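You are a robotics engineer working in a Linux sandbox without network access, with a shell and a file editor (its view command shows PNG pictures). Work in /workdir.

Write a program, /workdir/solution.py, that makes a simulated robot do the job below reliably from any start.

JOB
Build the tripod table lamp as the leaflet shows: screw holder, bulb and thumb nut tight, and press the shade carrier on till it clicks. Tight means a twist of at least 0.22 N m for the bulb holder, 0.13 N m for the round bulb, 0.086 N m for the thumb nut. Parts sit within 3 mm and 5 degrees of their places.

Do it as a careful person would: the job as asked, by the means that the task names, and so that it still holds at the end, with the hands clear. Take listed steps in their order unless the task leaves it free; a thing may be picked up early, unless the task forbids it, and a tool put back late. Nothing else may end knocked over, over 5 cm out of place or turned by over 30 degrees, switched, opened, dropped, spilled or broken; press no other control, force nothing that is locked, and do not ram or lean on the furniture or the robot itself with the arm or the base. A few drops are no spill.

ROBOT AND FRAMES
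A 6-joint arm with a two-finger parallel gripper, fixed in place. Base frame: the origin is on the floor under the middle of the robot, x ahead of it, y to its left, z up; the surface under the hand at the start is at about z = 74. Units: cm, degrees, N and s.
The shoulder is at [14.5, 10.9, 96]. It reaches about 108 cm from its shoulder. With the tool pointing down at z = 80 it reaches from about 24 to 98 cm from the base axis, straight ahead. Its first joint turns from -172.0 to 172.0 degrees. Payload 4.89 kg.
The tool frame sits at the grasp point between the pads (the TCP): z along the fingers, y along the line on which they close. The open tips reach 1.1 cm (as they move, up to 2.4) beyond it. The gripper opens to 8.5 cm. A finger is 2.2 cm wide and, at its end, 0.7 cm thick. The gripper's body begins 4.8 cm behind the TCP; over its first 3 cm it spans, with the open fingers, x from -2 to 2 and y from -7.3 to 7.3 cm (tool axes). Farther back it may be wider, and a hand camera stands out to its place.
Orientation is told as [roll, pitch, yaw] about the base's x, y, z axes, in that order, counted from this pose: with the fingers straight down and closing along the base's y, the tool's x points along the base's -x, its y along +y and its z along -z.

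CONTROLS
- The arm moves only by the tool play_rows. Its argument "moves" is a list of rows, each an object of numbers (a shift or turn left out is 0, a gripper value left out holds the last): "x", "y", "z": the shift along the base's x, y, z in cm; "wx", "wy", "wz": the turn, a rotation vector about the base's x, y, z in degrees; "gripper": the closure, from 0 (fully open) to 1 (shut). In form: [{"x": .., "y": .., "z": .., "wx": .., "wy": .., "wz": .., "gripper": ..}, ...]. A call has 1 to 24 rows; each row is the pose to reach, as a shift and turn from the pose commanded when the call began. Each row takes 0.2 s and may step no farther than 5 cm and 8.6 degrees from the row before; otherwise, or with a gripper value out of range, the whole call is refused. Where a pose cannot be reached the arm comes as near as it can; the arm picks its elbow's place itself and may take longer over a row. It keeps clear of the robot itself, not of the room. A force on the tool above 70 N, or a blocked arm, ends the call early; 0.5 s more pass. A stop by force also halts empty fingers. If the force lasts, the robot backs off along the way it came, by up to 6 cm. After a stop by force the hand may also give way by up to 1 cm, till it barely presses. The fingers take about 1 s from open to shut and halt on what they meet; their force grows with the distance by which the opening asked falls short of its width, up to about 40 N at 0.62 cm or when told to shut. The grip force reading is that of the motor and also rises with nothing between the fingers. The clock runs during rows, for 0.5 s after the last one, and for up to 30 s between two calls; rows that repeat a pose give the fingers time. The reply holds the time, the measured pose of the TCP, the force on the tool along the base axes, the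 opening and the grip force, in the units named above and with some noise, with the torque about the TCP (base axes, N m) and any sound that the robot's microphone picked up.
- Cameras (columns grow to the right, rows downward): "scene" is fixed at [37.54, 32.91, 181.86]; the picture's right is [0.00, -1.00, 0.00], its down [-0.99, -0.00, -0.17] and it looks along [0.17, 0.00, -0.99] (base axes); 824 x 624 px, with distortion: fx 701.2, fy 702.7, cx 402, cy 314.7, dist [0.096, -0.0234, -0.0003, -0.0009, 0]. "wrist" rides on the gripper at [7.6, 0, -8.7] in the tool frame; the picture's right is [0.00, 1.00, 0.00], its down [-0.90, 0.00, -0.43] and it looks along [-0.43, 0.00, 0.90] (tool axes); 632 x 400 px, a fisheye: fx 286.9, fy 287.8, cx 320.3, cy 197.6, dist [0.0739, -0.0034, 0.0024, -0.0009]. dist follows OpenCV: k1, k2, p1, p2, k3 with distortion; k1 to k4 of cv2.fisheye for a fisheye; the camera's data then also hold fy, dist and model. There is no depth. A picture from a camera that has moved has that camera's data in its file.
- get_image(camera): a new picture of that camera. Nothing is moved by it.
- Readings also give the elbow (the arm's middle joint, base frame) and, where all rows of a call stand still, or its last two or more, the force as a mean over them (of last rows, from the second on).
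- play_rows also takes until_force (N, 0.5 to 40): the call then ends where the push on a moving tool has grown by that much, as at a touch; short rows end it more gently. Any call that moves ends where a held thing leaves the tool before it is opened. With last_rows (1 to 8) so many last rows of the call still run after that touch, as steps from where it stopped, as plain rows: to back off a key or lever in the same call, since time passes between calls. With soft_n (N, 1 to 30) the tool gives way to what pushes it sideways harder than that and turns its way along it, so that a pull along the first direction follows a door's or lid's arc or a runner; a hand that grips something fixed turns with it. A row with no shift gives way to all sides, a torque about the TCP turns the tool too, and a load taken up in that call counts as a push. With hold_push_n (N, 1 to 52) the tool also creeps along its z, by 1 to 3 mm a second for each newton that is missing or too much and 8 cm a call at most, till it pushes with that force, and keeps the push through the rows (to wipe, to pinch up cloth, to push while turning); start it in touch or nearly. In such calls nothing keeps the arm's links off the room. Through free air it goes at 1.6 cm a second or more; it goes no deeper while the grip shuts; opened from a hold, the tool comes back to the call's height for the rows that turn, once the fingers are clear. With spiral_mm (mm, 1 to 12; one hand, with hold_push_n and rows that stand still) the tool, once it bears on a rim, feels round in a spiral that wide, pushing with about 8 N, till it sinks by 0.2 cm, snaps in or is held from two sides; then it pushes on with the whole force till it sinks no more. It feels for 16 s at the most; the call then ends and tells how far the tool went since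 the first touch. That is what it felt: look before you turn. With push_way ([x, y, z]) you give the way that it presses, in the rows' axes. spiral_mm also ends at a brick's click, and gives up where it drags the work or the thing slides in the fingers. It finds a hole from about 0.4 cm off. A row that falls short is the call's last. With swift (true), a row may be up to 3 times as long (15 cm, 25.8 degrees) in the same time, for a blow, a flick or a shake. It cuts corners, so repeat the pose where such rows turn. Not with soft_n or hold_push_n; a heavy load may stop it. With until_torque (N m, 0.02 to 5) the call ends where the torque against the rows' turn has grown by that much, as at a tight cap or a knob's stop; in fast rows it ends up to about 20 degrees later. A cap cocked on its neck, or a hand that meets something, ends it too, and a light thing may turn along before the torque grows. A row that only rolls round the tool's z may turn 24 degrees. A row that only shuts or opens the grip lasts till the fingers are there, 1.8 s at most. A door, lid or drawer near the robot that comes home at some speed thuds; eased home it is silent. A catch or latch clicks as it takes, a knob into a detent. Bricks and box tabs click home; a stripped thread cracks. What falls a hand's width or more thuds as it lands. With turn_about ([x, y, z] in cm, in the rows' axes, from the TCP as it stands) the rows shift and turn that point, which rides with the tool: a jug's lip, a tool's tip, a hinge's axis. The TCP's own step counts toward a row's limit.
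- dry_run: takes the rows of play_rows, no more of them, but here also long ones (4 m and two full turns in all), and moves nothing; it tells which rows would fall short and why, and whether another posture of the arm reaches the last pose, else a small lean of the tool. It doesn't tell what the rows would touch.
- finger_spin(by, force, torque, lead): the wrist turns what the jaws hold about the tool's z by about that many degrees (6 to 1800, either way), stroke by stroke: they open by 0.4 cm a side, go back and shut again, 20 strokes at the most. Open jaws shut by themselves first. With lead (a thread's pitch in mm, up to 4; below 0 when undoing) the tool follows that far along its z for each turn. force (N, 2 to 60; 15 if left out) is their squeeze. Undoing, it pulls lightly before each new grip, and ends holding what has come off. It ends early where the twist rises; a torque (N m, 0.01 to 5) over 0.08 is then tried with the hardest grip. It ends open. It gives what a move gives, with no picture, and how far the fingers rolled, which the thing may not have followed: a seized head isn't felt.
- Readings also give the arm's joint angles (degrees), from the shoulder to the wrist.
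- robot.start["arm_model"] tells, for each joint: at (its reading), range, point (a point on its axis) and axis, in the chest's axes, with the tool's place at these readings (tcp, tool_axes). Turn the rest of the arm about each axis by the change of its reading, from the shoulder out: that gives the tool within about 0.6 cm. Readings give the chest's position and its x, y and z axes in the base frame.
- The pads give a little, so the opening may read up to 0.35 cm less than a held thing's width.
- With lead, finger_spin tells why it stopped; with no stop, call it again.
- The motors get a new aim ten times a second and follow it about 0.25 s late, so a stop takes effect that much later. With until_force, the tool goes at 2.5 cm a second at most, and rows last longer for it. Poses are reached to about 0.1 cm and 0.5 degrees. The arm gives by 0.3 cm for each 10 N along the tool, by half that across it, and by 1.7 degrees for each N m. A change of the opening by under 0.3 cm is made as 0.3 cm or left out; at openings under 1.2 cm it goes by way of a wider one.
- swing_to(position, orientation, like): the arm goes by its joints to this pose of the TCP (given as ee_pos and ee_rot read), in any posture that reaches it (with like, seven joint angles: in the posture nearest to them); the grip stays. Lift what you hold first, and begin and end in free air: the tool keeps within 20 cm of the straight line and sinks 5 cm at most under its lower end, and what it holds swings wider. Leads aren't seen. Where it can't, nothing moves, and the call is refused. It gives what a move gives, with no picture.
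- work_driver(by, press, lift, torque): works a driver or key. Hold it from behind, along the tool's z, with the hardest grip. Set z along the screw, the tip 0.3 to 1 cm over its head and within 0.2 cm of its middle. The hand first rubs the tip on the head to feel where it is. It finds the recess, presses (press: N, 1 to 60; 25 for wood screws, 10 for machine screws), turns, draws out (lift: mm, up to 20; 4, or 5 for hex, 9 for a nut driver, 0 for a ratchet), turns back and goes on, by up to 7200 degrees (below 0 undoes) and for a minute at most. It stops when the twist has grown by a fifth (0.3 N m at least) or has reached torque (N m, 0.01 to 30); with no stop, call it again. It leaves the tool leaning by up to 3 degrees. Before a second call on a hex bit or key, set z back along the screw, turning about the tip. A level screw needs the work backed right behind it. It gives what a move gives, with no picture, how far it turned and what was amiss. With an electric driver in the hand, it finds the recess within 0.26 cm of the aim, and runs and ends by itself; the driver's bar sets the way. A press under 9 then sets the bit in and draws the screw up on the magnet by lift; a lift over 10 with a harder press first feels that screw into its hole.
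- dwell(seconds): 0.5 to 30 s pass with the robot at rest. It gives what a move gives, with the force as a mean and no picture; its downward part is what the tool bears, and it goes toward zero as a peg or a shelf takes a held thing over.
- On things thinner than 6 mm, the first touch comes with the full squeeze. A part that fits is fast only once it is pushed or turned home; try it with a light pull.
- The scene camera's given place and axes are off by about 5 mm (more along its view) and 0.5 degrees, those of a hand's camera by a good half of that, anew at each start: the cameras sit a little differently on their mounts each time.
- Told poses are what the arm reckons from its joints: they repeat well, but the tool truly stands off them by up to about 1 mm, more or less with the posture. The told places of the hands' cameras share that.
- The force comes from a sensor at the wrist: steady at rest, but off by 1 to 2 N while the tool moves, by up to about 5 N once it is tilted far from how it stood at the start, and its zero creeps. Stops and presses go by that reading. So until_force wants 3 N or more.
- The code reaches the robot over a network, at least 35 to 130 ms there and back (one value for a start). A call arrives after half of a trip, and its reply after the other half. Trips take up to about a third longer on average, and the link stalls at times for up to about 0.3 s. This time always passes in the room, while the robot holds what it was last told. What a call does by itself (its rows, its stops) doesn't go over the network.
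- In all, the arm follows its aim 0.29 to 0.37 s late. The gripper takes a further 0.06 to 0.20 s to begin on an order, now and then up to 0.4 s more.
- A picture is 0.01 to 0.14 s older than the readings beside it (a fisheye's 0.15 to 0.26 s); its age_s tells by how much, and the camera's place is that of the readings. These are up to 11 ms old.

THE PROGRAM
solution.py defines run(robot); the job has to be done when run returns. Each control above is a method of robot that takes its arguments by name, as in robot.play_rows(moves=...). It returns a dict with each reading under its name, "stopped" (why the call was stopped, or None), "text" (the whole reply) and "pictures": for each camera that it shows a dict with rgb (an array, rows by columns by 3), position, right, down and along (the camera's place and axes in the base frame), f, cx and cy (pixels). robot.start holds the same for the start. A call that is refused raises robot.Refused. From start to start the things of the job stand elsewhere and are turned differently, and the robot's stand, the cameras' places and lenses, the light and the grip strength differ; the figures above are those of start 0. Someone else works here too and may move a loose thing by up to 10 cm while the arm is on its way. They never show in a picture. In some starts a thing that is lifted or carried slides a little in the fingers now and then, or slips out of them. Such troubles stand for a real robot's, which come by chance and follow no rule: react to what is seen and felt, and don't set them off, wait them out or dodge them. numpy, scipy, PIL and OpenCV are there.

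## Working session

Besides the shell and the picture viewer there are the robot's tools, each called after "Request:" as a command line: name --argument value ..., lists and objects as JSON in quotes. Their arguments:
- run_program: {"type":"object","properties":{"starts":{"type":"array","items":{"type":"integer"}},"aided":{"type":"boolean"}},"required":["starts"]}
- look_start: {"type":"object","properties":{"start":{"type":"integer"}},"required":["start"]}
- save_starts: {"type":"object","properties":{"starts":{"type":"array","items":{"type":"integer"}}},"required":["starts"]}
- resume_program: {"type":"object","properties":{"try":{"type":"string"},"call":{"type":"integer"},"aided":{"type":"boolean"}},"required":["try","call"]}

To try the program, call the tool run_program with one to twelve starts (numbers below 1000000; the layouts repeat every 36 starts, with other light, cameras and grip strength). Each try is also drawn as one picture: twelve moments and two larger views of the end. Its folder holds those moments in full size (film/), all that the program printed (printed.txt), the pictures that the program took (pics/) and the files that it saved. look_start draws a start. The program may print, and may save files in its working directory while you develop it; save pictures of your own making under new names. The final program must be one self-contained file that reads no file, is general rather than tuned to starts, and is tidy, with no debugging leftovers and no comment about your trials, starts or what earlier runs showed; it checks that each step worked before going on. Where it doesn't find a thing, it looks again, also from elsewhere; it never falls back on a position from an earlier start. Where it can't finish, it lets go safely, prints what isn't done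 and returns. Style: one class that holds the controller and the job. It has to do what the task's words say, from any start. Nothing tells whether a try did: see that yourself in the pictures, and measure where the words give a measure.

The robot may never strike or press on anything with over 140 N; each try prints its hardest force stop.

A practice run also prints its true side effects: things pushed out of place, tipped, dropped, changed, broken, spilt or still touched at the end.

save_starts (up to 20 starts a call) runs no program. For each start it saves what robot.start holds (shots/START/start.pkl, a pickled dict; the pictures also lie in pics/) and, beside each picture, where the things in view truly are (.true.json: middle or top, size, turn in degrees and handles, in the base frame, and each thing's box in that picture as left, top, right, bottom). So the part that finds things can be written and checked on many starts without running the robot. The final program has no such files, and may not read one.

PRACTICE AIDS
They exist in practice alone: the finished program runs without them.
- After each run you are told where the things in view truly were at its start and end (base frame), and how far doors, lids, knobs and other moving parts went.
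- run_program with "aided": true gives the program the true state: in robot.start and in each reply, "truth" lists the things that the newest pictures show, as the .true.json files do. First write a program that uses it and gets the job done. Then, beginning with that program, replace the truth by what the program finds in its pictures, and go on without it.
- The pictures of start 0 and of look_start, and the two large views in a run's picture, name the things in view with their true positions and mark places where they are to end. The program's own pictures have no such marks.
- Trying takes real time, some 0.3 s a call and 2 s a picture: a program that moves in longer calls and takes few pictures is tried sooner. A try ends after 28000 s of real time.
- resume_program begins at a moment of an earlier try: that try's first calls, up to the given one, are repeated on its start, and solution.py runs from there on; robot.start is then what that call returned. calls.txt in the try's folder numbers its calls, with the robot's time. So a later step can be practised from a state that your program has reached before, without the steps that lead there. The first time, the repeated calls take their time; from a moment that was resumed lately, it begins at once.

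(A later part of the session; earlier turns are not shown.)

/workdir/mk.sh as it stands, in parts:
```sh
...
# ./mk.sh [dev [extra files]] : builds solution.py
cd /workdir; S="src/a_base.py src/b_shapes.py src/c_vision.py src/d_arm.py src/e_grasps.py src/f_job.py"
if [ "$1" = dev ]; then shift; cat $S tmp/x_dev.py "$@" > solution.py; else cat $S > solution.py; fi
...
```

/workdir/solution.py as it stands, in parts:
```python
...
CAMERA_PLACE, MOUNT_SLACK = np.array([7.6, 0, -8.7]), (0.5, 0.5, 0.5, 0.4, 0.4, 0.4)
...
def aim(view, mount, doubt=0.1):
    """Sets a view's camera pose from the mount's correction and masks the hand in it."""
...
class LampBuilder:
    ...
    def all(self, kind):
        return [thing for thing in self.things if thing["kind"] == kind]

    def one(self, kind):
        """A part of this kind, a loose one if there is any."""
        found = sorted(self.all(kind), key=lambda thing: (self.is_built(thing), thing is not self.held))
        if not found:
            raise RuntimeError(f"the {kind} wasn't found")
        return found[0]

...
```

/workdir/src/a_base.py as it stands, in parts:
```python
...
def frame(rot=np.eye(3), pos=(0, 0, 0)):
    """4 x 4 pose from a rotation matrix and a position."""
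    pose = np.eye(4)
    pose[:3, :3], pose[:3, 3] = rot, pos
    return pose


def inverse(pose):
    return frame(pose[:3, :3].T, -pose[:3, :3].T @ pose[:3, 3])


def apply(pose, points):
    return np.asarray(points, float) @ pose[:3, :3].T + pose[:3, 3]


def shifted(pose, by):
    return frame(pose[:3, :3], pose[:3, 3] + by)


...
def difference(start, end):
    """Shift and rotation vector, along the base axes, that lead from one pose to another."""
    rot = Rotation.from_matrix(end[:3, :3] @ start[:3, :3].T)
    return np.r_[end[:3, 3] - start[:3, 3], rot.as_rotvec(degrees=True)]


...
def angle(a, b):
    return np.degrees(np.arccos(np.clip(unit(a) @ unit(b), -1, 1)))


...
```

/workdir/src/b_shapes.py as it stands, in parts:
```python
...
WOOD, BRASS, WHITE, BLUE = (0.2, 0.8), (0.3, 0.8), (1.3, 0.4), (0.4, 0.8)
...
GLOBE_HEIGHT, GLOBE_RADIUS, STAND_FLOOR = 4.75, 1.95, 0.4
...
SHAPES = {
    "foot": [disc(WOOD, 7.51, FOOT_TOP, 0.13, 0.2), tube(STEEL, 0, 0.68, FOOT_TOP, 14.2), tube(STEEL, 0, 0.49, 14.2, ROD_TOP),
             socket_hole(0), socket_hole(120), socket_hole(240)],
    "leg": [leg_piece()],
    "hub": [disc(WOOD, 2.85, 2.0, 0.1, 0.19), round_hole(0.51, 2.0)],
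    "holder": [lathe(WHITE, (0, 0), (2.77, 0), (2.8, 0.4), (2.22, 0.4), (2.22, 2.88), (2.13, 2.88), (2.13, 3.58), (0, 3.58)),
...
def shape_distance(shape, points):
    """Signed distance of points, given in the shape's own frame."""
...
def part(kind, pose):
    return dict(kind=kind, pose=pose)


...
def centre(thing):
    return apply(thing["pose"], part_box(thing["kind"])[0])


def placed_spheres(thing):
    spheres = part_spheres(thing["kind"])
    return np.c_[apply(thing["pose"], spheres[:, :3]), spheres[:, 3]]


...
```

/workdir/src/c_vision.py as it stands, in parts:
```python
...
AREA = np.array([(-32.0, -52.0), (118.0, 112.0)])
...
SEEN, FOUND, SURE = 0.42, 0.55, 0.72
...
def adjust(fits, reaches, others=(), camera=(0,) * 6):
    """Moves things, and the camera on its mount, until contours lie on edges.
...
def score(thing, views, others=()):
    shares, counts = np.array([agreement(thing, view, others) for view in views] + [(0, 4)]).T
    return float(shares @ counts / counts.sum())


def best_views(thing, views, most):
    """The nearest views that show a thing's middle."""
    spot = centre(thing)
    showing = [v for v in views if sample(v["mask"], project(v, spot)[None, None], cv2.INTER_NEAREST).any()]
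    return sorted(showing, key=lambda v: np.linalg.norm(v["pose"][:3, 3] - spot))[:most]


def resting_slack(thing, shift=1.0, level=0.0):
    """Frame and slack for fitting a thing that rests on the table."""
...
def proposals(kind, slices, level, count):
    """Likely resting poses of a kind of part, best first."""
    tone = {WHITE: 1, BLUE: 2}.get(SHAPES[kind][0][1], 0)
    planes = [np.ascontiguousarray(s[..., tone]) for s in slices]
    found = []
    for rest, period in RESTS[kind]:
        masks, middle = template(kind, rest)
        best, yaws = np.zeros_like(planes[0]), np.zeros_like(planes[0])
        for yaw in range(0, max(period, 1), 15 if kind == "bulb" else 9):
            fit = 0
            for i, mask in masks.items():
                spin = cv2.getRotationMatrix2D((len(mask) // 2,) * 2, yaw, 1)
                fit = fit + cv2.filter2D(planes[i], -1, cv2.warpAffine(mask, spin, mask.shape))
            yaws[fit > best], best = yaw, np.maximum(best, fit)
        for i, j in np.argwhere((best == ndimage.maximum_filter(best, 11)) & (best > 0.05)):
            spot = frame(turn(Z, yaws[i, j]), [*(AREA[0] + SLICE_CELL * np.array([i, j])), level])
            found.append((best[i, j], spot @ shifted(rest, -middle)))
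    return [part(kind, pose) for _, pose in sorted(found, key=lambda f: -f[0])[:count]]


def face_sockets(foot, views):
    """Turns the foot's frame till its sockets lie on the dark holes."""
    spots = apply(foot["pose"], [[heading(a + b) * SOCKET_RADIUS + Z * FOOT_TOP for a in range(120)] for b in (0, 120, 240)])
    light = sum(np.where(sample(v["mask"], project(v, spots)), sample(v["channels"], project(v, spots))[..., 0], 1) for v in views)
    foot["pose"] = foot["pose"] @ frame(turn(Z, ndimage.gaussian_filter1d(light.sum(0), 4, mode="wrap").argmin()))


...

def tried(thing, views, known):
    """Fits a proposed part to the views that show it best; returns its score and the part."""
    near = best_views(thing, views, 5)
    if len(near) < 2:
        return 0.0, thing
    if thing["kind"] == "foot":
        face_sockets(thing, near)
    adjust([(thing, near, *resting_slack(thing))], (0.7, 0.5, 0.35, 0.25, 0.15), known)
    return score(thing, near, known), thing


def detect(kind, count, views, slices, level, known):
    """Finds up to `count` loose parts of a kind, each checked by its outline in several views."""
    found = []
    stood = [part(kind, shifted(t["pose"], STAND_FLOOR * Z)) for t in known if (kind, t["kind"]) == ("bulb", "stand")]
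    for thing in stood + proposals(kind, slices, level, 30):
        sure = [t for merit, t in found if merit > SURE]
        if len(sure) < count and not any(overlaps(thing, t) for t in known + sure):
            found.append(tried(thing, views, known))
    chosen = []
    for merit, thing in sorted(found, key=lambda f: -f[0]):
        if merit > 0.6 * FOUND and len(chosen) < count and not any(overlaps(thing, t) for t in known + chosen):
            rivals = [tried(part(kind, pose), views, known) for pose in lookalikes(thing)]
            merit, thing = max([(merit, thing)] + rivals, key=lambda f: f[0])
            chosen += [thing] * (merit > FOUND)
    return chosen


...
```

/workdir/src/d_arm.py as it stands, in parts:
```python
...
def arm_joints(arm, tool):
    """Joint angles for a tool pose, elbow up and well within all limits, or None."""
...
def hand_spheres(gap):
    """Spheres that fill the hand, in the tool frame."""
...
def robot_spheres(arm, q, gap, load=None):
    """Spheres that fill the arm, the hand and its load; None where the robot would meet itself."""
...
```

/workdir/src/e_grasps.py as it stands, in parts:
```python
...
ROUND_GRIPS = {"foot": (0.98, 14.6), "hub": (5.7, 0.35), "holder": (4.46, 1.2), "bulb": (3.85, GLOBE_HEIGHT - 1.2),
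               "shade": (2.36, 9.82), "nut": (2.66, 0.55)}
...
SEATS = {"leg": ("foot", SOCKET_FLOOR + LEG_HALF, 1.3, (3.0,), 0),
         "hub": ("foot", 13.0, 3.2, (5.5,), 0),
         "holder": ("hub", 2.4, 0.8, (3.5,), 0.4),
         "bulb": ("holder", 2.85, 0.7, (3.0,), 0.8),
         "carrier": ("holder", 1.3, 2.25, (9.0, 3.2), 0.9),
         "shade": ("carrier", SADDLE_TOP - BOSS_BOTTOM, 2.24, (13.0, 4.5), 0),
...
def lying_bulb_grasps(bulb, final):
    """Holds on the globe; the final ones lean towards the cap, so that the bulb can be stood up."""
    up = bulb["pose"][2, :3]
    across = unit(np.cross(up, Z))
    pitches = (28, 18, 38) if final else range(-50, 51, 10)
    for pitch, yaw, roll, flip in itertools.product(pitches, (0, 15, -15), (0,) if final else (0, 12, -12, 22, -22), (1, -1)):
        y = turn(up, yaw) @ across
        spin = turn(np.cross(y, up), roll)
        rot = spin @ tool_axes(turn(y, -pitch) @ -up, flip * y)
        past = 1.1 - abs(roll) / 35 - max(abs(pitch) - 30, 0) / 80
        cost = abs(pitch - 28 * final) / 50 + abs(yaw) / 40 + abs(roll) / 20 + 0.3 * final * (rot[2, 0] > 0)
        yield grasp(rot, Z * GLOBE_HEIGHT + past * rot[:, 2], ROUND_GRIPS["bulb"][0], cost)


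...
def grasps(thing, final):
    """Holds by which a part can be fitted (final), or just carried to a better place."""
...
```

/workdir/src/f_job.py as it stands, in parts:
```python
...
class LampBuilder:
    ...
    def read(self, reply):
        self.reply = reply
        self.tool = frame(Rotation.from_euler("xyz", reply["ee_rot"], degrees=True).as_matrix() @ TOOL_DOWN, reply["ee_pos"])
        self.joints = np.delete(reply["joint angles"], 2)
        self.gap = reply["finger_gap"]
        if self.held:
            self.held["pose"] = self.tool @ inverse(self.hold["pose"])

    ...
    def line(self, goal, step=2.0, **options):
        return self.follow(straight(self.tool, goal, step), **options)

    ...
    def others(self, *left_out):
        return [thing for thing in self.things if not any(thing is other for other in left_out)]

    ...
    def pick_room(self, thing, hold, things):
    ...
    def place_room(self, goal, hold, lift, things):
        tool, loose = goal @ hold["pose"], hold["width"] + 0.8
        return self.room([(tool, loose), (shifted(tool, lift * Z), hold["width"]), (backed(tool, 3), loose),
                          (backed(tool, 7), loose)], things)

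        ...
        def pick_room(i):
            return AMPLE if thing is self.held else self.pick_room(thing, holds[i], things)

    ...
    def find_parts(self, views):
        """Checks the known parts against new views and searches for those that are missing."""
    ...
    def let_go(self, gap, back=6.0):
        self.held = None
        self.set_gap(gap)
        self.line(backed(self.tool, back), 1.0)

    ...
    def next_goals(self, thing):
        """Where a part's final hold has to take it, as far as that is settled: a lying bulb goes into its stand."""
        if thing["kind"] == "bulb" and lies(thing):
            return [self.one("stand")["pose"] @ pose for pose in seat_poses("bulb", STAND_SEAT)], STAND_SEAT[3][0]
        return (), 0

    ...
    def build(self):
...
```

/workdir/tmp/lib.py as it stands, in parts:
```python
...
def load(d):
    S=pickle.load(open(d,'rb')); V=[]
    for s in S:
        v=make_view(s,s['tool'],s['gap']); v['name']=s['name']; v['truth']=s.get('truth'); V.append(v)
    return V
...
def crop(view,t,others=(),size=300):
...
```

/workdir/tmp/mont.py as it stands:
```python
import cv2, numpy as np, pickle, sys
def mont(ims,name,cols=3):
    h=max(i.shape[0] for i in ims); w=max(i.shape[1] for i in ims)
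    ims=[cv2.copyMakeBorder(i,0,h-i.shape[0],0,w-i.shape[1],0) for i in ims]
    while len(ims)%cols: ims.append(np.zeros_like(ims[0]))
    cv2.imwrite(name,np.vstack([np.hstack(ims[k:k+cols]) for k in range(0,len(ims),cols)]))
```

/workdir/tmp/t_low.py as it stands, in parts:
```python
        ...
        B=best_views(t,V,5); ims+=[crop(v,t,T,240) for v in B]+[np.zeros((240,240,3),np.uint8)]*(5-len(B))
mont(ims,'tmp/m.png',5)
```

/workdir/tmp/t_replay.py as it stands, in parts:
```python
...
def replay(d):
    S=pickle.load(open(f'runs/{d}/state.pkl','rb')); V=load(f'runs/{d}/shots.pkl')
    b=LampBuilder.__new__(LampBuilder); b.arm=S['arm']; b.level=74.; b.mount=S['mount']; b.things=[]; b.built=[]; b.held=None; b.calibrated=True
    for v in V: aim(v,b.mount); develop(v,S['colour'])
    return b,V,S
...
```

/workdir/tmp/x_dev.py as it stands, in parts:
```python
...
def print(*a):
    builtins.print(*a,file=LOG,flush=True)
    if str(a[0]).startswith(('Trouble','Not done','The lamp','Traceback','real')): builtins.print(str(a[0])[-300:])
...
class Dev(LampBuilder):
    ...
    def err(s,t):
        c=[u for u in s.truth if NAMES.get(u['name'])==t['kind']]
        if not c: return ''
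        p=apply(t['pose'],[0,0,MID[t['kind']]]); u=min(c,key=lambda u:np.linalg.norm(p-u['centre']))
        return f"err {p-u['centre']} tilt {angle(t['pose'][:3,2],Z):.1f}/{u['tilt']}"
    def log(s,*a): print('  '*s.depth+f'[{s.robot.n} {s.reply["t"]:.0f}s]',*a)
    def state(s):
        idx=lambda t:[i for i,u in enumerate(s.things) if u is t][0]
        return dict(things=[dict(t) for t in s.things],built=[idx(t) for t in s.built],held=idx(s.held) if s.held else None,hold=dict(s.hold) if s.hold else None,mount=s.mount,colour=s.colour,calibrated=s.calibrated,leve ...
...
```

```bash
cd /workdir && cat tmp/x_dev.py tmp/lib.py tmp/t_replay.py tmp/mkstates.py tmp/x2.py; ls runs | tr '\n' ' '
```

```text
import pickle, time, traceback, resource
import builtins
LOG=open('log.txt','w')
def print(*a):
    builtins.print(*a,file=LOG,flush=True)
    if str(a[0]).startswith(('Trouble','Not done','The lamp','Traceback','real')): builtins.print(str(a[0])[-300:])
np.set_printoptions(precision=2,suppress=True,linewidth=170)
NAMES={'lamp foot':'foot','lamp leg':'leg','lamp hub':'hub','drum shade':'shade','bulb holder':'holder','round bulb':'bulb','shade carrier':'carrier','thumb nut':'nut','bulb stand':'stand'}
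MID={'foot':8.1,'leg':0,'hub':1,'holder':1.78,'stand':1,'bulb':3.35,'carrier':5.98,'shade':5.29,'nut':1.2}
class Spy:
    def __init__(s,robot,dev): s.r=robot; s.dev=dev; s.start=robot.start; s.Refused=robot.Refused; s.n=0
    def __getattr__(s,k):
        f=getattr(s.r,k)
        def g(**kw):
            s.n+=1; r=f(**kw)
            if k=='get_image': s.dev.pic=r['pictures']['wrist']; s.dev.truth=r.get('truth') or []
            odd={a:(b[:60] if isinstance(b,str) and 'as much as was asked' in b else b) for a,b in r.items() if not a.startswith('stopped in') and a not in('text','t','ee_pos','ee_rot','wrist_force','ft_torque','finger_gap','grip_force','joint angles','elbow',"joints allow a turn about the tool's z of",'chest position','chest axes','pictures','truth','mean force') and b}
            if odd and not (list(odd)==['stopped'] and 'until_force' in kw and 'left' not in odd['stopped']): print(f'      [{s.n}] {k} {odd} gap {r.get("finger_gap")}')
            return r
        return g
class Dev(LampBuilder):
    def __init__(s,robot):
        s.truth=[]; s.shots=[]; s.depth=0; s.t0=time.time(); super().__init__(Spy(robot,s))
    def err(s,t):
        c=[u for u in s.truth if NAMES.get(u['name'])==t['kind']]
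        if not c: return ''
        p=apply(t['pose'],[0,0,MID[t['kind']]]); u=min(c,key=lambda u:np.linalg.norm(p-u['centre']))
        return f"err {p-u['centre']} tilt {angle(t['pose'][:3,2],Z):.1f}/{u['tilt']}"
    def log(s,*a): print('  '*s.depth+f'[{s.robot.n} {s.reply["t"]:.0f}s]',*a)
    def state(s):
        idx=lambda t:[i for i,u in enumerate(s.things) if u is t][0]
        return dict(things=[dict(t) for t in s.things],built=[idx(t) for t in s.built],held=idx(s.held) if s.held else None,hold=dict(s.hold) if s.hold else None,mount=s.mount,colour=s.colour,calibrated=s.calibrated,level=s.level)
    def look(s):
        v=super().look(); p=dict(s.pic); p.update(tool=s.tool,gap=s.gap,truth=s.truth,name=str(len(s.shots)),call=s.robot.n,state=s.state()); s.shots.append(p); v['name']=p['name']; return v
    def chart(s,views):
        super().chart(views); s.charted=(s.field.astype(np.float16),s.table)
    def refit(s,t,views,slack=None):
        old=t['pose']; ok=super().refit(t,views,slack)
        s.log('refit',t['kind'],[v['name'] for v in views],'OK' if ok else 'NO','%.2f'%score(t,views,s.others(t)),'moved',difference(old,t['pose']),s.err(t)); return ok
    def measure_hold(s,view):
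        old=s.hold['pose']; a=agreement(s.held,view,s.others(s.held)); super().measure_hold(view)
        s.log('hold',s.held['kind'],view['name'],'%.2f -> %.2f (%d)'%(a[0],*agreement(s.held,view,s.others(s.held))),'in tool',difference(inverse(old),inverse(s.hold['pose'])),s.err(s.held))
    def probe(s,goal,offset,entry):
        h=super().probe(goal,offset,entry); s.log('probe',offset[:2],'h %.2f of %.2f'%(h,entry),'F',s.reply['wrist_force']); return h
    def twist_felt(s):
        m=super().twist_felt(); s.log('twist %.3f q6 %.0f'%(m,s.joints[5])); return m
    def pick(s,t,hold,lift=4.0):
        s.log('pick',t['kind'],t['pose'][:3,3],'cost %.2f'%hold['cost'],'q',arm_joints(s.arm,t['pose']@hold['pose']).round()); super().pick(t,hold,lift); s.log('held gap',s.gap,'F',s.reply['wrist_force'])
    def report(s):
        for t in s.things: print('    ',t['kind'],centre(t),s.err(t))
        print('     mount',difference(frame(),s.mount))
    def save(s):
        pickle.dump(s.shots,open('shots.pkl','wb')); pickle.dump(dict(s.state(),charted=getattr(s,'charted',None),arm=s.arm,tool=s.tool,joints=s.joints,gap=s.gap),open('state.pkl','wb'))
def traced(name):
    def f(s,*a,**k):
        s.log(name,*[x['kind'] if isinstance(x,dict) and 'kind' in x else x for x in a if isinstance(x,(str,float)) or isinstance(x,dict) and 'kind' in x]); s.depth+=1
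        try:
            r=getattr(LampBuilder,name)(s,*a,**k)
            if name=='survey': s.report()
            return r
        finally: s.depth-=1
    setattr(Dev,name,f)
for n in 'survey calibrate relay fit_leg choose_site fit screw tighten press carry_foot set_down withdraw insert'.split(): traced(n)
def run(robot):
    d=Dev(robot)
    try: MAIN(d)
    except Exception: print(traceback.format_exc())
    finally: d.save(); print('real %.0f s cpu %.0f s mem %d MB'%(time.time()-d.t0,time.process_time(),resource.getrusage(0).ru_maxrss/1024))
def MAIN(d): d.build()
import pickle,glob,sys,time,os
os.chdir('/workdir')
for f in ('a_base','b_shapes','c_vision','d_arm'): exec(compile(open(f'src/{f}.py').read(),f'src/{f}.py','exec'))
sys.path.insert(0,'tmp')
from mont import mont
NAMES={'lamp foot':'foot','lamp leg':'leg','lamp hub':'hub','drum shade':'shade','bulb holder':'holder','round bulb':'bulb','shade carrier':'carrier','thumb nut':'nut','bulb stand':'stand'}
def load(d):
    S=pickle.load(open(d,'rb')); V=[]
    for s in S:
        v=make_view(s,s['tool'],s['gap']); v['name']=s['name']; v['truth']=s.get('truth'); V.append(v)
    return V
def draw(view,things,others=(),k=1):
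    im=cv2.resize(view['rgb'][:,:,::-1].astype(np.uint8),None,fx=k,fy=k,interpolation=cv2.INTER_CUBIC)
    cs,_=cv2.findContours(view['mask'],cv2.RETR_LIST,cv2.CHAIN_APPROX_NONE); cv2.drawContours(im,[(c*k).astype(int) for c in cs],-1,(255,255,0),1)
    for t in things:
        o=outline_in(view,t,others)
        if len(o[0])<5: continue
        P,sl,off,st,_=compare(view,t['pose'],o,.12)
        for p,f,s in zip((project(view,P)+.5)*k-.5,off,st): cv2.circle(im,(int(p[0]*16),int(p[1]*16)),10 if k<3 else 16,(255,0,0) if s<.4 else (0,255,0) if abs(f)<.8 else (0,0,255),-1,cv2.LINE_AA,4)
    cv2.putText(im,str(view.get('name')),(5,25),0,.8,(0,0,255),2)
    return im
def crop(view,t,others=(),size=300):
    P=project(view,placed_spheres(t)[:,:3]); lo,hi=np.clip(P.min(0),0,[632,400]),np.clip(P.max(0),0,[632,400]); c=(lo+hi)/2; r=max(hi-lo)/2+10; k=size/2/r
    im=cv2.warpAffine(view['rgb'][:,:,::-1].astype(np.uint8),np.array([[k,0,size/2-k*c[0]],[0,k,size/2-k*c[1]]]),(size,size),flags=cv2.INTER_CUBIC)
    o=outline_in(view,t,others)
    if len(o[0])>=5:
        P,sl,off,st,_=compare(view,t['pose'],o,.12)
        for p,f,s in zip((project(view,P)-c)*k+size/2,off,st): cv2.circle(im,(int(p[0]*16),int(p[1]*16)),16,(255,0,0) if s<.4 else (0,255,0) if abs(f)<.8 else (0,0,255),-1,cv2.LINE_AA,4)
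    cv2.putText(im,'%s %.2f'%(view.get('name'),agreement(t,view,others)[0]),(3,15),0,.5,(0,0,255),1)
    return im
def err(t,truth):
    c=[np.array(u['centre']) for u in truth if NAMES.get(u['name'])==t['kind']]
    if not c: return np.full(3,np.nan)
    p=apply(t['pose'],[0,0,{'foot':8.1,'leg':0,'hub':1,'holder':1.8,'stand':1,'bulb':3.35,'carrier':6,'shade':5.3,'nut':1.2}[t['kind']]])
    return min((p-x for x in c),key=np.linalg.norm)
# replays a survey offline
exec(open('tmp/lib.py').read())
for f in ('e_grasps','f_job'): exec(compile(open(f'src/{f}.py').read(),f'src/{f}.py','exec'))
import resource
np.set_printoptions(precision=2,suppress=True,linewidth=170)
def replay(d):
    S=pickle.load(open(f'runs/{d}/state.pkl','rb')); V=load(f'runs/{d}/shots.pkl')
    b=LampBuilder.__new__(LampBuilder); b.arm=S['arm']; b.level=74.; b.mount=S['mount']; b.things=[]; b.built=[]; b.held=None; b.calibrated=True
    for v in V: aim(v,b.mount); develop(v,S['colour'])
    return b,V,S
if __name__=='__main__':
  for d in sys.argv[1:]:
    b,V,S=replay(d); truth=[u for v in V for u in v['truth']]
    t0=time.time(); b.find_parts(V); t1=time.time(); b.chart(V)
    print(d,len(V),len(b.things),'%.0f %.0f s'%(t1-t0,time.time()-t1),resource.getrusage(0).ru_maxrss//1024,'MB',' '.join('%s %.2f/%.2f'%(t['kind'][:3],abs(err(t,truth)).max(),score(t,best_views(t,V,5),b.things)) for t in b.things))
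exec(open('tmp/t_replay.py').read().split("if __name__")[0])
for i in map(int,sys.argv[1:]):
    d=[x for x in sorted(glob.glob(f'runs/03[0-3]_start{i}')) if os.path.exists(x+'/state.pkl') and 'mount [' in open(x+'/log.txt').read()][-1][5:]
    b,V,S=replay(d)
    if 'Trouble' in open(f'runs/{d}/log.txt').read(): V=V[len(V)//2:]
    f=dict(S['things'][0]); b.mount=b.mount@adjust([(f,best_views(f,V,13),*resting_slack(f,level=.06))],(.3,.2,.15,.12),(),MOUNT_SLACK)
    for v in V: aim(v,b.mount)
    b.find_parts(V); b.chart(V); h,_=obstacle_heights(V,b.things,74.,b.arm['base'])
    pickle.dump(dict(things=b.things,field=b.field.astype(np.float16),table=b.table,arm=b.arm,tool=S['tool'],joints=S['joints'],heights=h,run=d),open(f'tmp/st/{i}.pkl','wb'))
    truth=[u for v in V for u in v['truth']]
    print(i,len(b.things),'%.2f'%np.nanmax([abs(err(t,truth)).max() for t in b.things]),'%.2f %s'%min((score(t,best_views(t,V,5),b.things),t['kind']) for t in b.things),'yaw %.0f'%abs(wrap(bearing(b.one('shade')['pose'][:3,0])-[u['yaw'] for u in truth if 'drum' in u['name']][0]+150,120)),end=' | ',flush=True)
def MAIN(d): d.attempt(d.survey)
003_start2 004_start0 005_start0 006_start0 007_start0 008_start0 009_start0 010_start0 011_start0 012_start0 013_start0 014_start0 015_start0 016_start0 017_start0 018_start0 019_start0 020_start0 021_start0 022_start0 023_start0 023_start12 023_start4 024_start10 024_start15 024_start22 024_start24 024_start25 024_start28 024_start34 025_start10 026_start0 026_start10 027_start10 028_start10 029_start10 030_start0 030_start1 030_start11 030_start12 030_start2 030_start3 030_start4 030_start5 030_start6 030_start7 030_start8 030_start9 031_start10 031_start13 031_start14 031_start15 031_start16 031_start17 031_start18 031_start19 031_start20 031_start3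 031_start6 031_start8 032_start17 032_start21 032_start22 032_start23 032_start24 032_start25 032_start26 032_start27 033_start28 033_start29 033_start30 033_start31 033_start32 033_start33 033_start34 033_start35 
```

```bash
cd /workdir && cat tmp/t_low.py; cat > tmp/t_sh.py <<'E'
exec(open('tmp/t_replay.py').read().split("if __name__")[0])
FOUND=0.35
ims=[]
for i,kind in ((4,'shade'),(34,'stand'),(34,'bulb')):
    d=[x for x in sorted(glob.glob(f'runs/03[0-3]_start{i}')) if os.path.exists(x+'/state.pkl') and 'mount [' in open(x+'/log.txt').read()][-1][5:]
    b,V,S=replay(d)
    if 'Trouble' in open(f'runs/{d}/log.txt').read(): V=V[len(V)//2:]
    b.find_parts(V); t=b.one(kind); truth=[u for v in V for u in v['truth']]
    print(i,kind,score(t,best_views(t,V,5),b.things),score(t,best_views(t,V,5)),err(t,truth))
    ims+=[crop(v,t,b.things) for v in best_views(t,V,5)]
mont(ims,'tmp/m.png',5)
E
python3 tmp/t_sh.py
```

```text
exec(open('tmp/t_replay.py').read().split("if __name__")[0])
ims=[]
for i in map(int,sys.argv[1:]):
    st=pickle.load(open(f'tmp/st/{i}.pkl','rb')); d=st['run']; b,V,S=replay(d); T=st['things']
    if 'Trouble' in open(f'runs/{d}/log.txt').read(): V=V[len(V)//2:]
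    L=[min(T,key=lambda t:score(t,best_views(t,V,5),T))]
    if i==34:
        st_=[t for t in T if t['kind']=='stand'][0]; L.append(part('bulb',shifted(st_['pose'],.4*Z))); print(tried(L[-1],V,[st_]))
        print([centre(p).round() for p in proposals('bulb',colour_slices(V,74.),74.,8)])
    for t in L:
        B=best_views(t,V,5); ims+=[crop(v,t,T,240) for v in B]+[np.zeros((240,240,3),np.uint8)]*(5-len(B))
mont(ims,'tmp/m.png',5)
4 shade 0.49654081429862656 0.4941282739334958 [0.45 0.01 0.  ]
34 stand 0.8093449642977871 0.4723891290733953 [-0.07 -0.22  0.  ]
34 bulb 0.843644383960186 0.8358534971281691 [-0.06 -0.22 -0.05]
```

View /workdir/tmp/m.png

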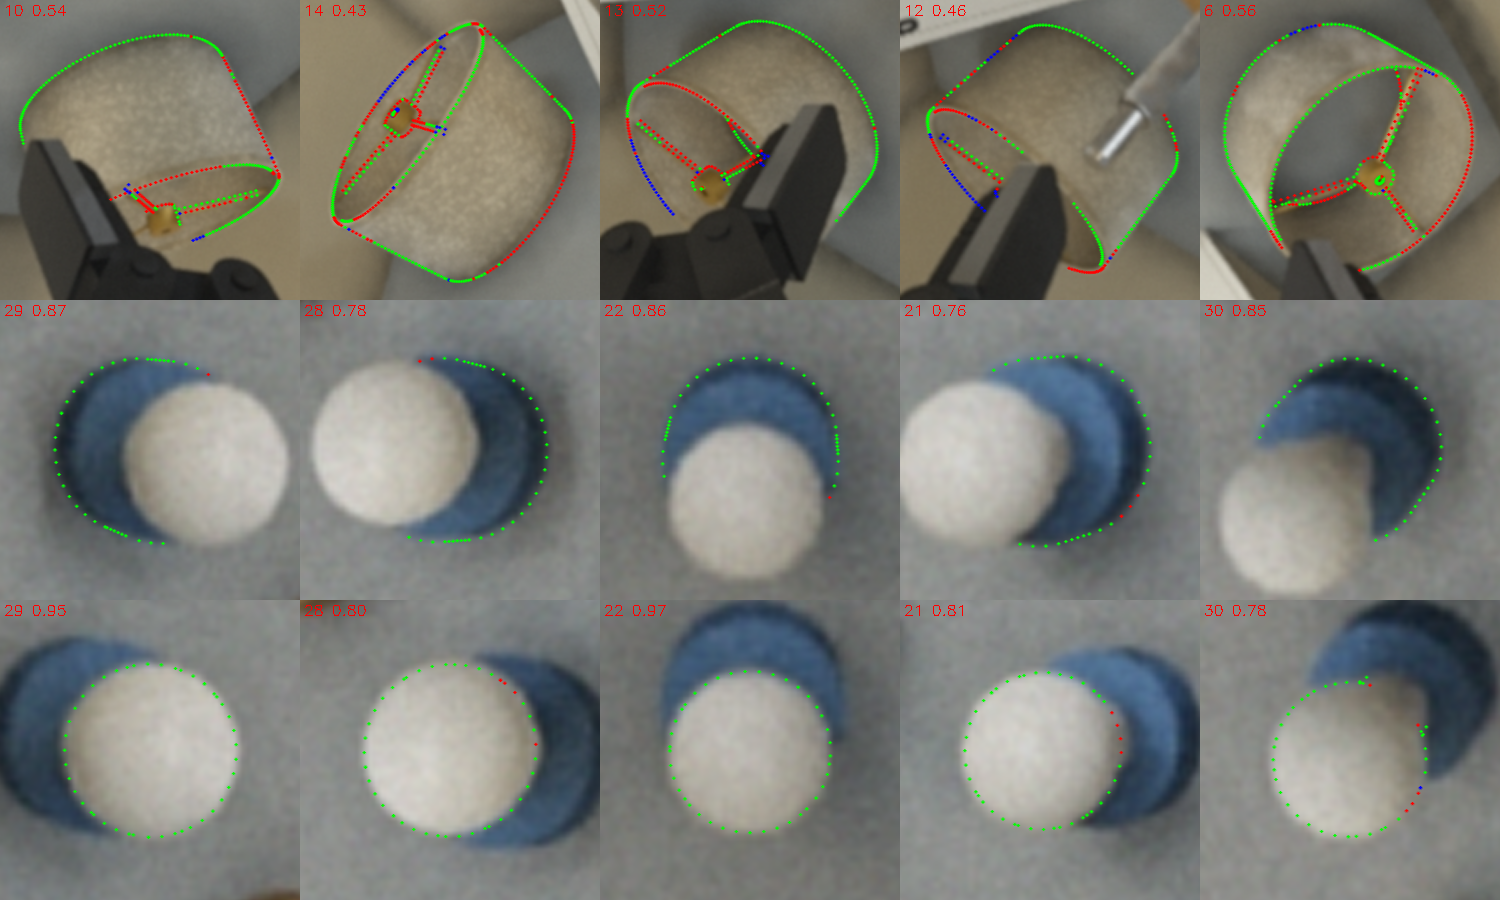

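```bash
cd /workdir && cat > tmp/t_sh.py <<'E'
exec(open('tmp/t_replay.py').read().split("if __name__")[0])
FOUND=0.35
ims=[]
for i,kind in ((4,'shade'),):
    d=[x for x in sorted(glob.glob(f'runs/03[0-3]_start{i}')) if os.path.exists(x+'/state.pkl') and 'mount [' in open(x+'/log.txt').read()][-1][5:]
    b,V,S=replay(d); print(d,len(V),difference(frame(),b.mount))
    f=dict(S['things'][0]); b.mount=b.mount@adjust([(f,best_views(f,V,13),*resting_slack(f,level=.06))],(.3,.2,.15,.12),(),MOUNT_SLACK); print(difference(frame(),b.mount))
    for v in V: aim(v,b.mount)
    b.find_parts(V); t=b.one(kind); truth=[u for v in V for u in v['truth']]
    print([u for u in truth if 'drum' in u['name']][::4])
    for u in b.things: print(u['kind'],err(u,truth),'%.2f'%score(u,best_views(u,V,5),b.things))
    ims+=[crop(v,t,b.things) for v in best_views(t,V,10)]
    ch=adjust([(u,best_views(u,V,8),*resting_slack(u,level=.06)) for u in b.things],(.3,.2,.15,.12),b.things,MOUNT_SLACK); b.mount=b.mount@ch; print(difference(frame(),b.mount))
    for u in b.things: print(u['kind'],err(u,truth),'%.2f'%score(u,best_views(u,V,5),b.things))
    ims+=[crop(v,t,b.things) for v in best_views(t,V,5)]
mont(ims,'tmp/m.png',5)
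E
python3 tmp/t_sh.py
```

```text
030_start4 15 [ 0.15 -0.06  0.06  0.17 -0.04  0.42]
[ 0.12 -0.12  0.06  0.02  0.09  0.34]
[{'name': 'drum shade', 'centre': [81.2, 43.7, 79.3], 'size': [17.7, 17.7, 10.6], 'yaw': -87.0, 'tilt': 0, 'foot_top_z': [74.0, 84.6]}, {'name': 'drum shade', 'centre': [81.2, 43.7, 79.3], 'size': [17.7, 17.7, 10.6], 'yaw': -87.0, 'tilt': 0, 'foot_top_z': [74.0, 84.6]}, {'name': 'drum shade', 'centre': [81.2, 43.7, 79.3], 'size': [17.7, 17.7, 10.6], 'yaw': -87.0, 'tilt': 0, 'foot_top_z': [74.0, 84.6]}, {'name': 'drum shade', 'centre': [81.2, 43.7, 79.3], 'size': [17.7, 17.7, 10.6], 'yaw': -87.0, 'tilt': 0, 'foot_top_z': [74.0, 84.6]}]
foot [ 0.25 -0.04  0.  ] 0.73
shade [0.38 0.1  0.  ] 0.50
leg [ 0.35 -0.24  0.03] 0.64
leg [ 0.34 -0.2   0.03] 0.66
leg [ 0.38 -0.3   0.03] 0.59
hub [ 0.16 -0.12  0.  ] 0.60
holder [ 0.28 -0.1   0.  ] 0.59
stand [ 0.25 -0.15  0.  ] 0.71
bulb [ 0.35 -0.15 -0.16] 0.73
carrier [ 0.31 -0.05 -0.03] 0.68
nut [0.41 0.02 0.  ] 0.77
[ 0.2  -0.1   0.09  0.1  -0.09  0.41]
foot [ 0.24 -0.04  0.08] 0.84
shade [ 0.37 -0.07  0.1 ] 0.54
leg [ 0.31 -0.27  0.08] 0.74
leg [ 0.32 -0.16  0.03] 0.67
leg [ 0.28 -0.24  0.07] 0.65
hub [ 0.2  -0.07  0.07] 0.63
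holder [ 0.27 -0.06 -0.12] 0.60
stand [ 0.23 -0.18 -0.09] 0.75
bulb [ 0.31 -0.18 -0.17] 0.79
carrier [ 0.34 -0.02 -0.04] 0.68
nut [ 0.4   0.03 -0.18] 0.84
```

View /workdir/tmp/m.png

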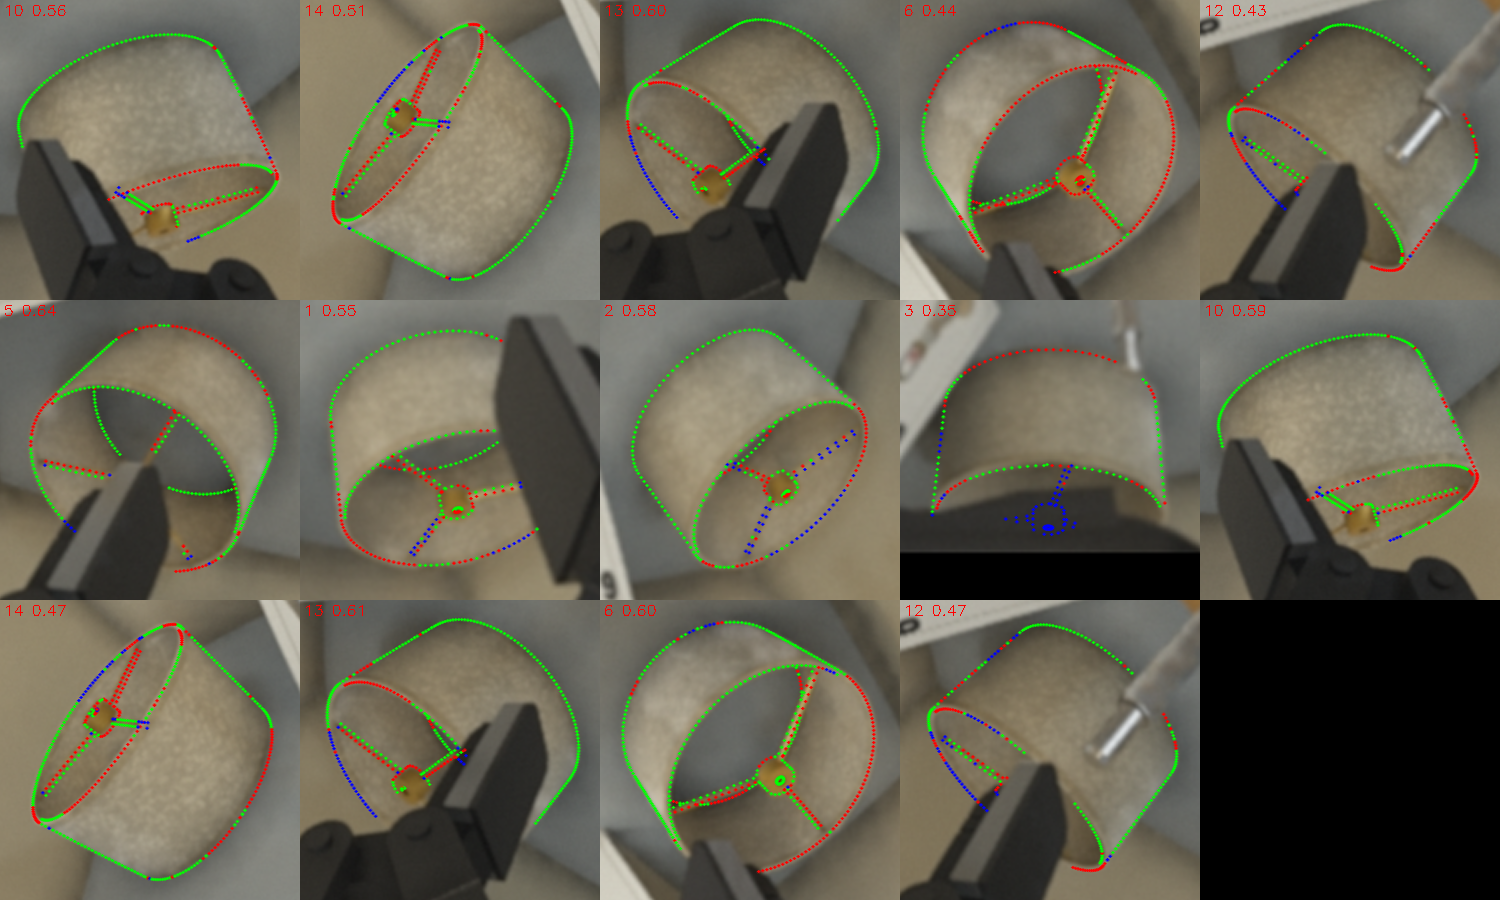

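```bash
cd /workdir && python3 - <<'E'
p='src/c_vision.py'; s=open(p).read()
s=s.replace('''    if thing["kind"] == "foot":
        face_sockets(thing, near)
    adjust([(thing, near''','''    if thing["kind"] == "foot":
        face_sockets(thing, near)
    if thing["kind"] == "stand":
        known = known + [bulb_in(thing)]
    adjust([(thing, near''')
s=s.replace('''def tried(thing''','''def bulb_in(stand):
    return part("bulb", shifted(stand["pose"], STAND_FLOOR * Z))


def tried(thing''')
s=s.replace('''    found = []
    stood = [part(kind, shifted(t["pose"], STAND_FLOOR * Z)) for t in known if''','''    found, least = [], FOUND if SHAPES[kind][0][1] == WHITE else SEEN
    stood = [bulb_in(t) for t in known if''')
s=s.replace("merit > 0.6 * FOUND and","merit > 0.7 * least and").replace("[thing] * (merit > FOUND)","[thing] * (merit > least)")
open(p,'w').write(s)
E
(python3 tmp/mkstates.py 4 5 6 7 8 9 10 34 > tmp/o1.txt 2>&1 &  python3 tmp/mkstates.py 11 12 13 14 15 16 17 > tmp/o2.txt 2>&1; wait); cat tmp/o1.txt tmp/o2.txt
cat > tmp/t_sim.py <<'E'
# offline kinematic mock: runs the planner through the whole job
exec(open('tmp/lib.py').read())
for f in ('e_grasps','f_job'): exec(compile(open(f'src/{f}.py').read(),f'src/{f}.py','exec'))
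import traceback
np.set_printoptions(precision=1,suppress=True,linewidth=170)
V=os.environ.get('V')
class Sim(LampBuilder):
    def __init__(s,i):
        S=pickle.load(open(f'tmp/st/{i}.pkl','rb')); s.S=S
        class R: Refused=ValueError; start=None
        s.robot=R
        s.arm=S['arm']; s.level=74.; s.things=S['things']; s.built=[]; s.held=s.hold=None; s.field=S['field'].astype(float); s.table=S['table']
        s.tool=S['tool']; s.joints=S['joints']; s.gap=8.5; s.ev=[]; s.rows=0; s.least=(9,''); s.stage=''; s.reply={'wrist_force':[0,0,0],'heard':'snap'}; s.barred=[]
    def follow(s,poses,**o):
        for p in poses:
            q=arm_joints(s.arm,p)
            if q is None: raise RuntimeError(f'MOCK unreachable {p[:3,3]} from q {s.joints}')
            if abs(q-s.joints).max()>45: raise RuntimeError(f'MOCK joint jump {s.joints} {q}')
            if robot_spheres(s.arm,q,s.gap) is None: s.ev.append('!self')
            s.joints=q; s.tool=p; s.rows+=1
            if s.held: s.held['pose']=s.tool@inverse(s.hold['pose'])
        return True
    def set_gap(s,g):
        s.gap=max(g,s.want) if g<s.gap else g
    want=0
    def pick(s,t,hold,lift=4.0):
        if V: print('  pick',t['kind'],centre(t),'tilt %.0f'%angle((t['pose']@hold['pose'])[:3,2],-Z),'room %.2f'%s.pick_room(t,hold,s.others(t)),arm_joints(s.arm,t['pose']@hold['pose']))
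        s.want=hold['width']; s.gap=hold['opening']; super().pick(t,hold,lift); s.want=0
    def pause(s): pass
    def look(s): return None
    def refit(s,*a): return True
    def measure_hold(s,v): pass
    def measure_base(s,b,v): pass
    def probe(s,goal,offset,entry):
        s.line(shifted(goal@s.hold['pose'],Z*(entry if offset.any() else 0))); return entry if offset.any() else 0
    def survey(s): pass
    def screw(s,t):
        t['pose']=shifted(t['pose'],-SEATS[t['kind']][4]*Z); s.let_go(ROUND_GRIPS[t['kind']][0]+1.5)
    def relay(s,t):
        a=centre(t); super().relay(t); s.ev.append('relay %s %.0f'%(t['kind'],np.linalg.norm(centre(t)-a)))
    def carry_foot(s,hold,pose,lift):
        d=difference(s.one('foot')['pose'],pose); r=super().carry_foot(hold,pose,lift)
        if r: s.ev.append('foot %.0f/%.0f%s'%(np.linalg.norm(d[:3]),d[5],'^'*(lift>2)))
        return r
    def attempt(s,step):
        t0=time.time()
        try: step(); return True
        except RuntimeError as e:
            s.ev.append(f'** {e}')
            if V: traceback.print_exc()
            return False
        finally:
            if time.time()-t0>12: s.ev.append('(%.0fs)'%(time.time()-t0))
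def picture(s):
    h=s.S['heights']; k=6
    im=np.where(np.isinf(h),40,np.where(h>0,200-5*np.minimum(h,28),235)).astype(np.uint8); im=cv2.cvtColor(cv2.resize(im[::-1,::-1].copy(),None,fx=k,fy=k,interpolation=cv2.INTER_NEAREST),cv2.COLOR_GRAY2BGR)
    px=lambda p:(int((AREA[1][1]-.5-p[1])*k),int((AREA[1][0]-.5-p[0])*k))
    for r in (40,60,80,92): cv2.circle(im,px(s.arm['base']),r*k,(200,160,160),1)
    for t in s.things:
        col={'bulb':(0,0,255),'stand':(255,0,0),'carrier':(0,160,200),'leg':(30,70,130),'nut':(255,0,255),'holder':(0,160,0)}.get(t['kind'],(90,130,170))
        for p in placed_spheres(t): cv2.circle(im,px(p),int(p[3]*k*.7),col,-1)
    return im[:int(118*k),int(18*k):int(140*k)]
if __name__=='__main__':
  ims=[]
  for i in map(int,sys.argv[1:]):
    s=Sim(i); t0=time.time(); ims.append(picture(s))
    import io,contextlib
    if V: s.build()
    else:
        with contextlib.redirect_stdout(io.StringIO()) as o: s.build()
    print(i,'OK' if len(s.built)==9 else f'FAIL {len(s.built)}','%.0fs'%(time.time()-t0),'; '.join(s.ev),flush=True); ims.append(picture(s))
  if os.environ.get('P'): mont(ims,'tmp/m.png',min(4,len(ims)))
E
timeout 500 python3 tmp/t_sim.py 0 1 2 3
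```

```text
4 11 0.41 0.50 shade yaw 0 | 5 11 0.29 0.60 shade yaw 0 | 6 11 0.19 0.73 leg yaw 0 | 7 11 0.17 0.64 holder yaw 0 | 8 11 0.20 0.76 carrier yaw 0 | 9 11 0.11 0.68 holder yaw 0 | 10 11 0.12 0.68 holder yaw 0 | 34 11 0.31 0.70 carrier yaw 0 | 11 11 0.19 0.72 holder yaw 0 | 12 11 0.19 0.79 holder yaw 0 | 13 11 0.26 0.72 leg yaw 1 | 14 11 65.24 0.63 leg yaw 1 | 15 11 0.37 0.63 leg yaw 0 | 16 11 0.20 0.68 leg yaw 0 | 17 11 0.21 0.66 holder yaw 0 | 0 FAIL 2 1s ** the leg can't be reached
1 FAIL 3 149s foot 0/120; ** the bulb can't be reached; (147s)
2 FAIL 3 103s relay leg 0; foot 0/-60; ** the bulb can't be reached; (101s)
3 FAIL 3 187s relay leg 0; foot 0/60; ** the bulb can't be reached; (185s)
```

```bash
cd /workdir && cat > tmp/t_d.py <<'E'
exec(open('tmp/t_sim.py').read().split("if __name__")[0])
s=Sim(14); print([(t['kind'],centre(t)) for t in s.things]); print(s.S['run'])
s=Sim(1); b=s.one('bulb'); G=grasps(b,True); oth=s.others(b)
print(centre(b),b['pose'][:3,2],centre(s.one('stand')))
print(np.array([s.pick_room(b,h,oth) for h in G]))
for h in G[:6]:
    tool=b['pose']@h['pose']; q=arm_joints(s.arm,tool); hand=hand_spheres(round(h['opening'],1))
    print(q,(apply(tool,hand[:,:3])[:,2]-hand[:,3]).min()-74,[(shape_distance(SHAPES['bulb'],apply(h['pose'],hand_spheres(round(g,1))[:,:3]))-hand_spheres(round(g,1))[:,3]).min().round(2) for g in (h['opening'],h['width']+.7)])
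goals,lift=s.next_goals(b)
for h in G[:2]: print(np.array([s.place_room(g,h,lift,oth) for g in goals]))
E
python3 tmp/t_d.py; grep -n "Trouble" runs/031_start14/log.txt
```

```text
[('foot', array([43.4, 73.6, 82.1])), ('shade', array([18.3, 96.8, 79.3])), ('leg', array([40. , 57.9, 74.7])), ('leg', array([56.6, 53.7, 74.7])), ('leg', array([108.1, -11.4,  74.7])), ('hub', array([28.5, 52.4, 75. ])), ('holder', array([65.5, 50.6, 75.8])), ('stand', array([49.7, 43.4, 75. ])), ('bulb', array([34.7, 39.4, 75.5])), ('carrier', array([19.6, 58.5, 75.8])), ('nut', array([15.6, 76.9, 75.2]))]
031_start14
[24.6 36.9 75.4] [ 0.5 -0.8  0.3] [53.4 40.  75. ]
[ 3.   3.   3.   3.   2.9  3.   3.   3.   3.   3.   3.   3.   2.3 -inf  3.  -inf  0.6  3. ]
[ 57.9  23.8 127.4 138.3 115.  118.5] 0.7157322710071412 [np.float64(0.91), np.float64(0.3)]
[ 57.9  23.8 127.4 138.3 115.  -61.5] 0.7157322710071412 [np.float64(0.91), np.float64(0.3)]
[ 59.2  23.4 132.  149.2 117.3 103.4] 0.7157322710071412 [np.float64(0.91), np.float64(0.3)]
[ 59.2  23.4 132.  149.2 117.3 -76.6] 0.7157322710071412 [np.float64(0.91), np.float64(0.3)]
[ 55.9  24.6 123.4 129.6 111.5 132.1] 0.7157322710071412 [np.float64(0.91), np.float64(0.3)]
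[ 55.9  24.6 123.4 129.6 111.5 -47.9] 0.7157322710071412 [np.float64(0.91), np.float64(0.3)]
[-inf -inf -inf -inf -inf -inf -inf -inf -inf -inf -inf -inf -inf -inf -inf -inf -inf -inf]
[-inf -inf -inf -inf -inf -inf -inf -inf -inf -inf -inf -inf -inf -inf -inf -inf -inf -inf]
3:Trouble: the foot isn't where it was seen.
```

```bash
cd /workdir && sed -i 's/turn(y, -pitch) @ -up/turn(y, pitch) @ -up/' src/e_grasps.py && cat > tmp/t_d.py <<'E'
exec(open('tmp/t_sim.py').read().split("if __name__")[0])
exec(open('tmp/t_replay.py').read().split("if __name__")[0])
s=Sim(14); b,V,S=replay('031_start14'); V=V[len(V)//2:]
t=s.all('leg')[2]; truth=[u for u in V[-8]['truth'] if 'leg' in u['name']]; print({(u['name'],tuple(u['centre'])) for v in V for u in v['truth'] if 'leg' in u['name']}); print([(u['kind'],centre(u)) for u in S['things'] if u['kind']=='leg'])
ims=[crop(v,t,s.things) for v in best_views(t,V,4)]
t=[u for u in S['things'] if u['kind']=='leg']
for u in t: ims+=[crop(v,u,s.things) for v in best_views(u,V,4)]
mont(ims,'tmp/m.png',8)
E
python3 tmp/t_d.py; timeout 300 python3 tmp/t_sim.py 1 2 3
```

```text
{('lamp leg', (40.1, 58.0, 74.7)), ('lamp leg', (54.1, 61.7, 74.7)), ('lamp leg', (56.6, 53.8, 74.7))}
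[('leg', array([40.04, 57.86, 74.73])), ('leg', array([56.62, 53.71, 74.73])), ('leg', array([54.08, 61.53, 74.73]))]
1 FAIL 3 3s foot 0/120; ** the carrier can't be reached
2 FAIL 7 9s relay leg 0; foot 0/-60; ** no free way for the arm
3 OK 128s relay leg 0; foot 0/60; relay shade 25; foot 11/0; (121s)
```

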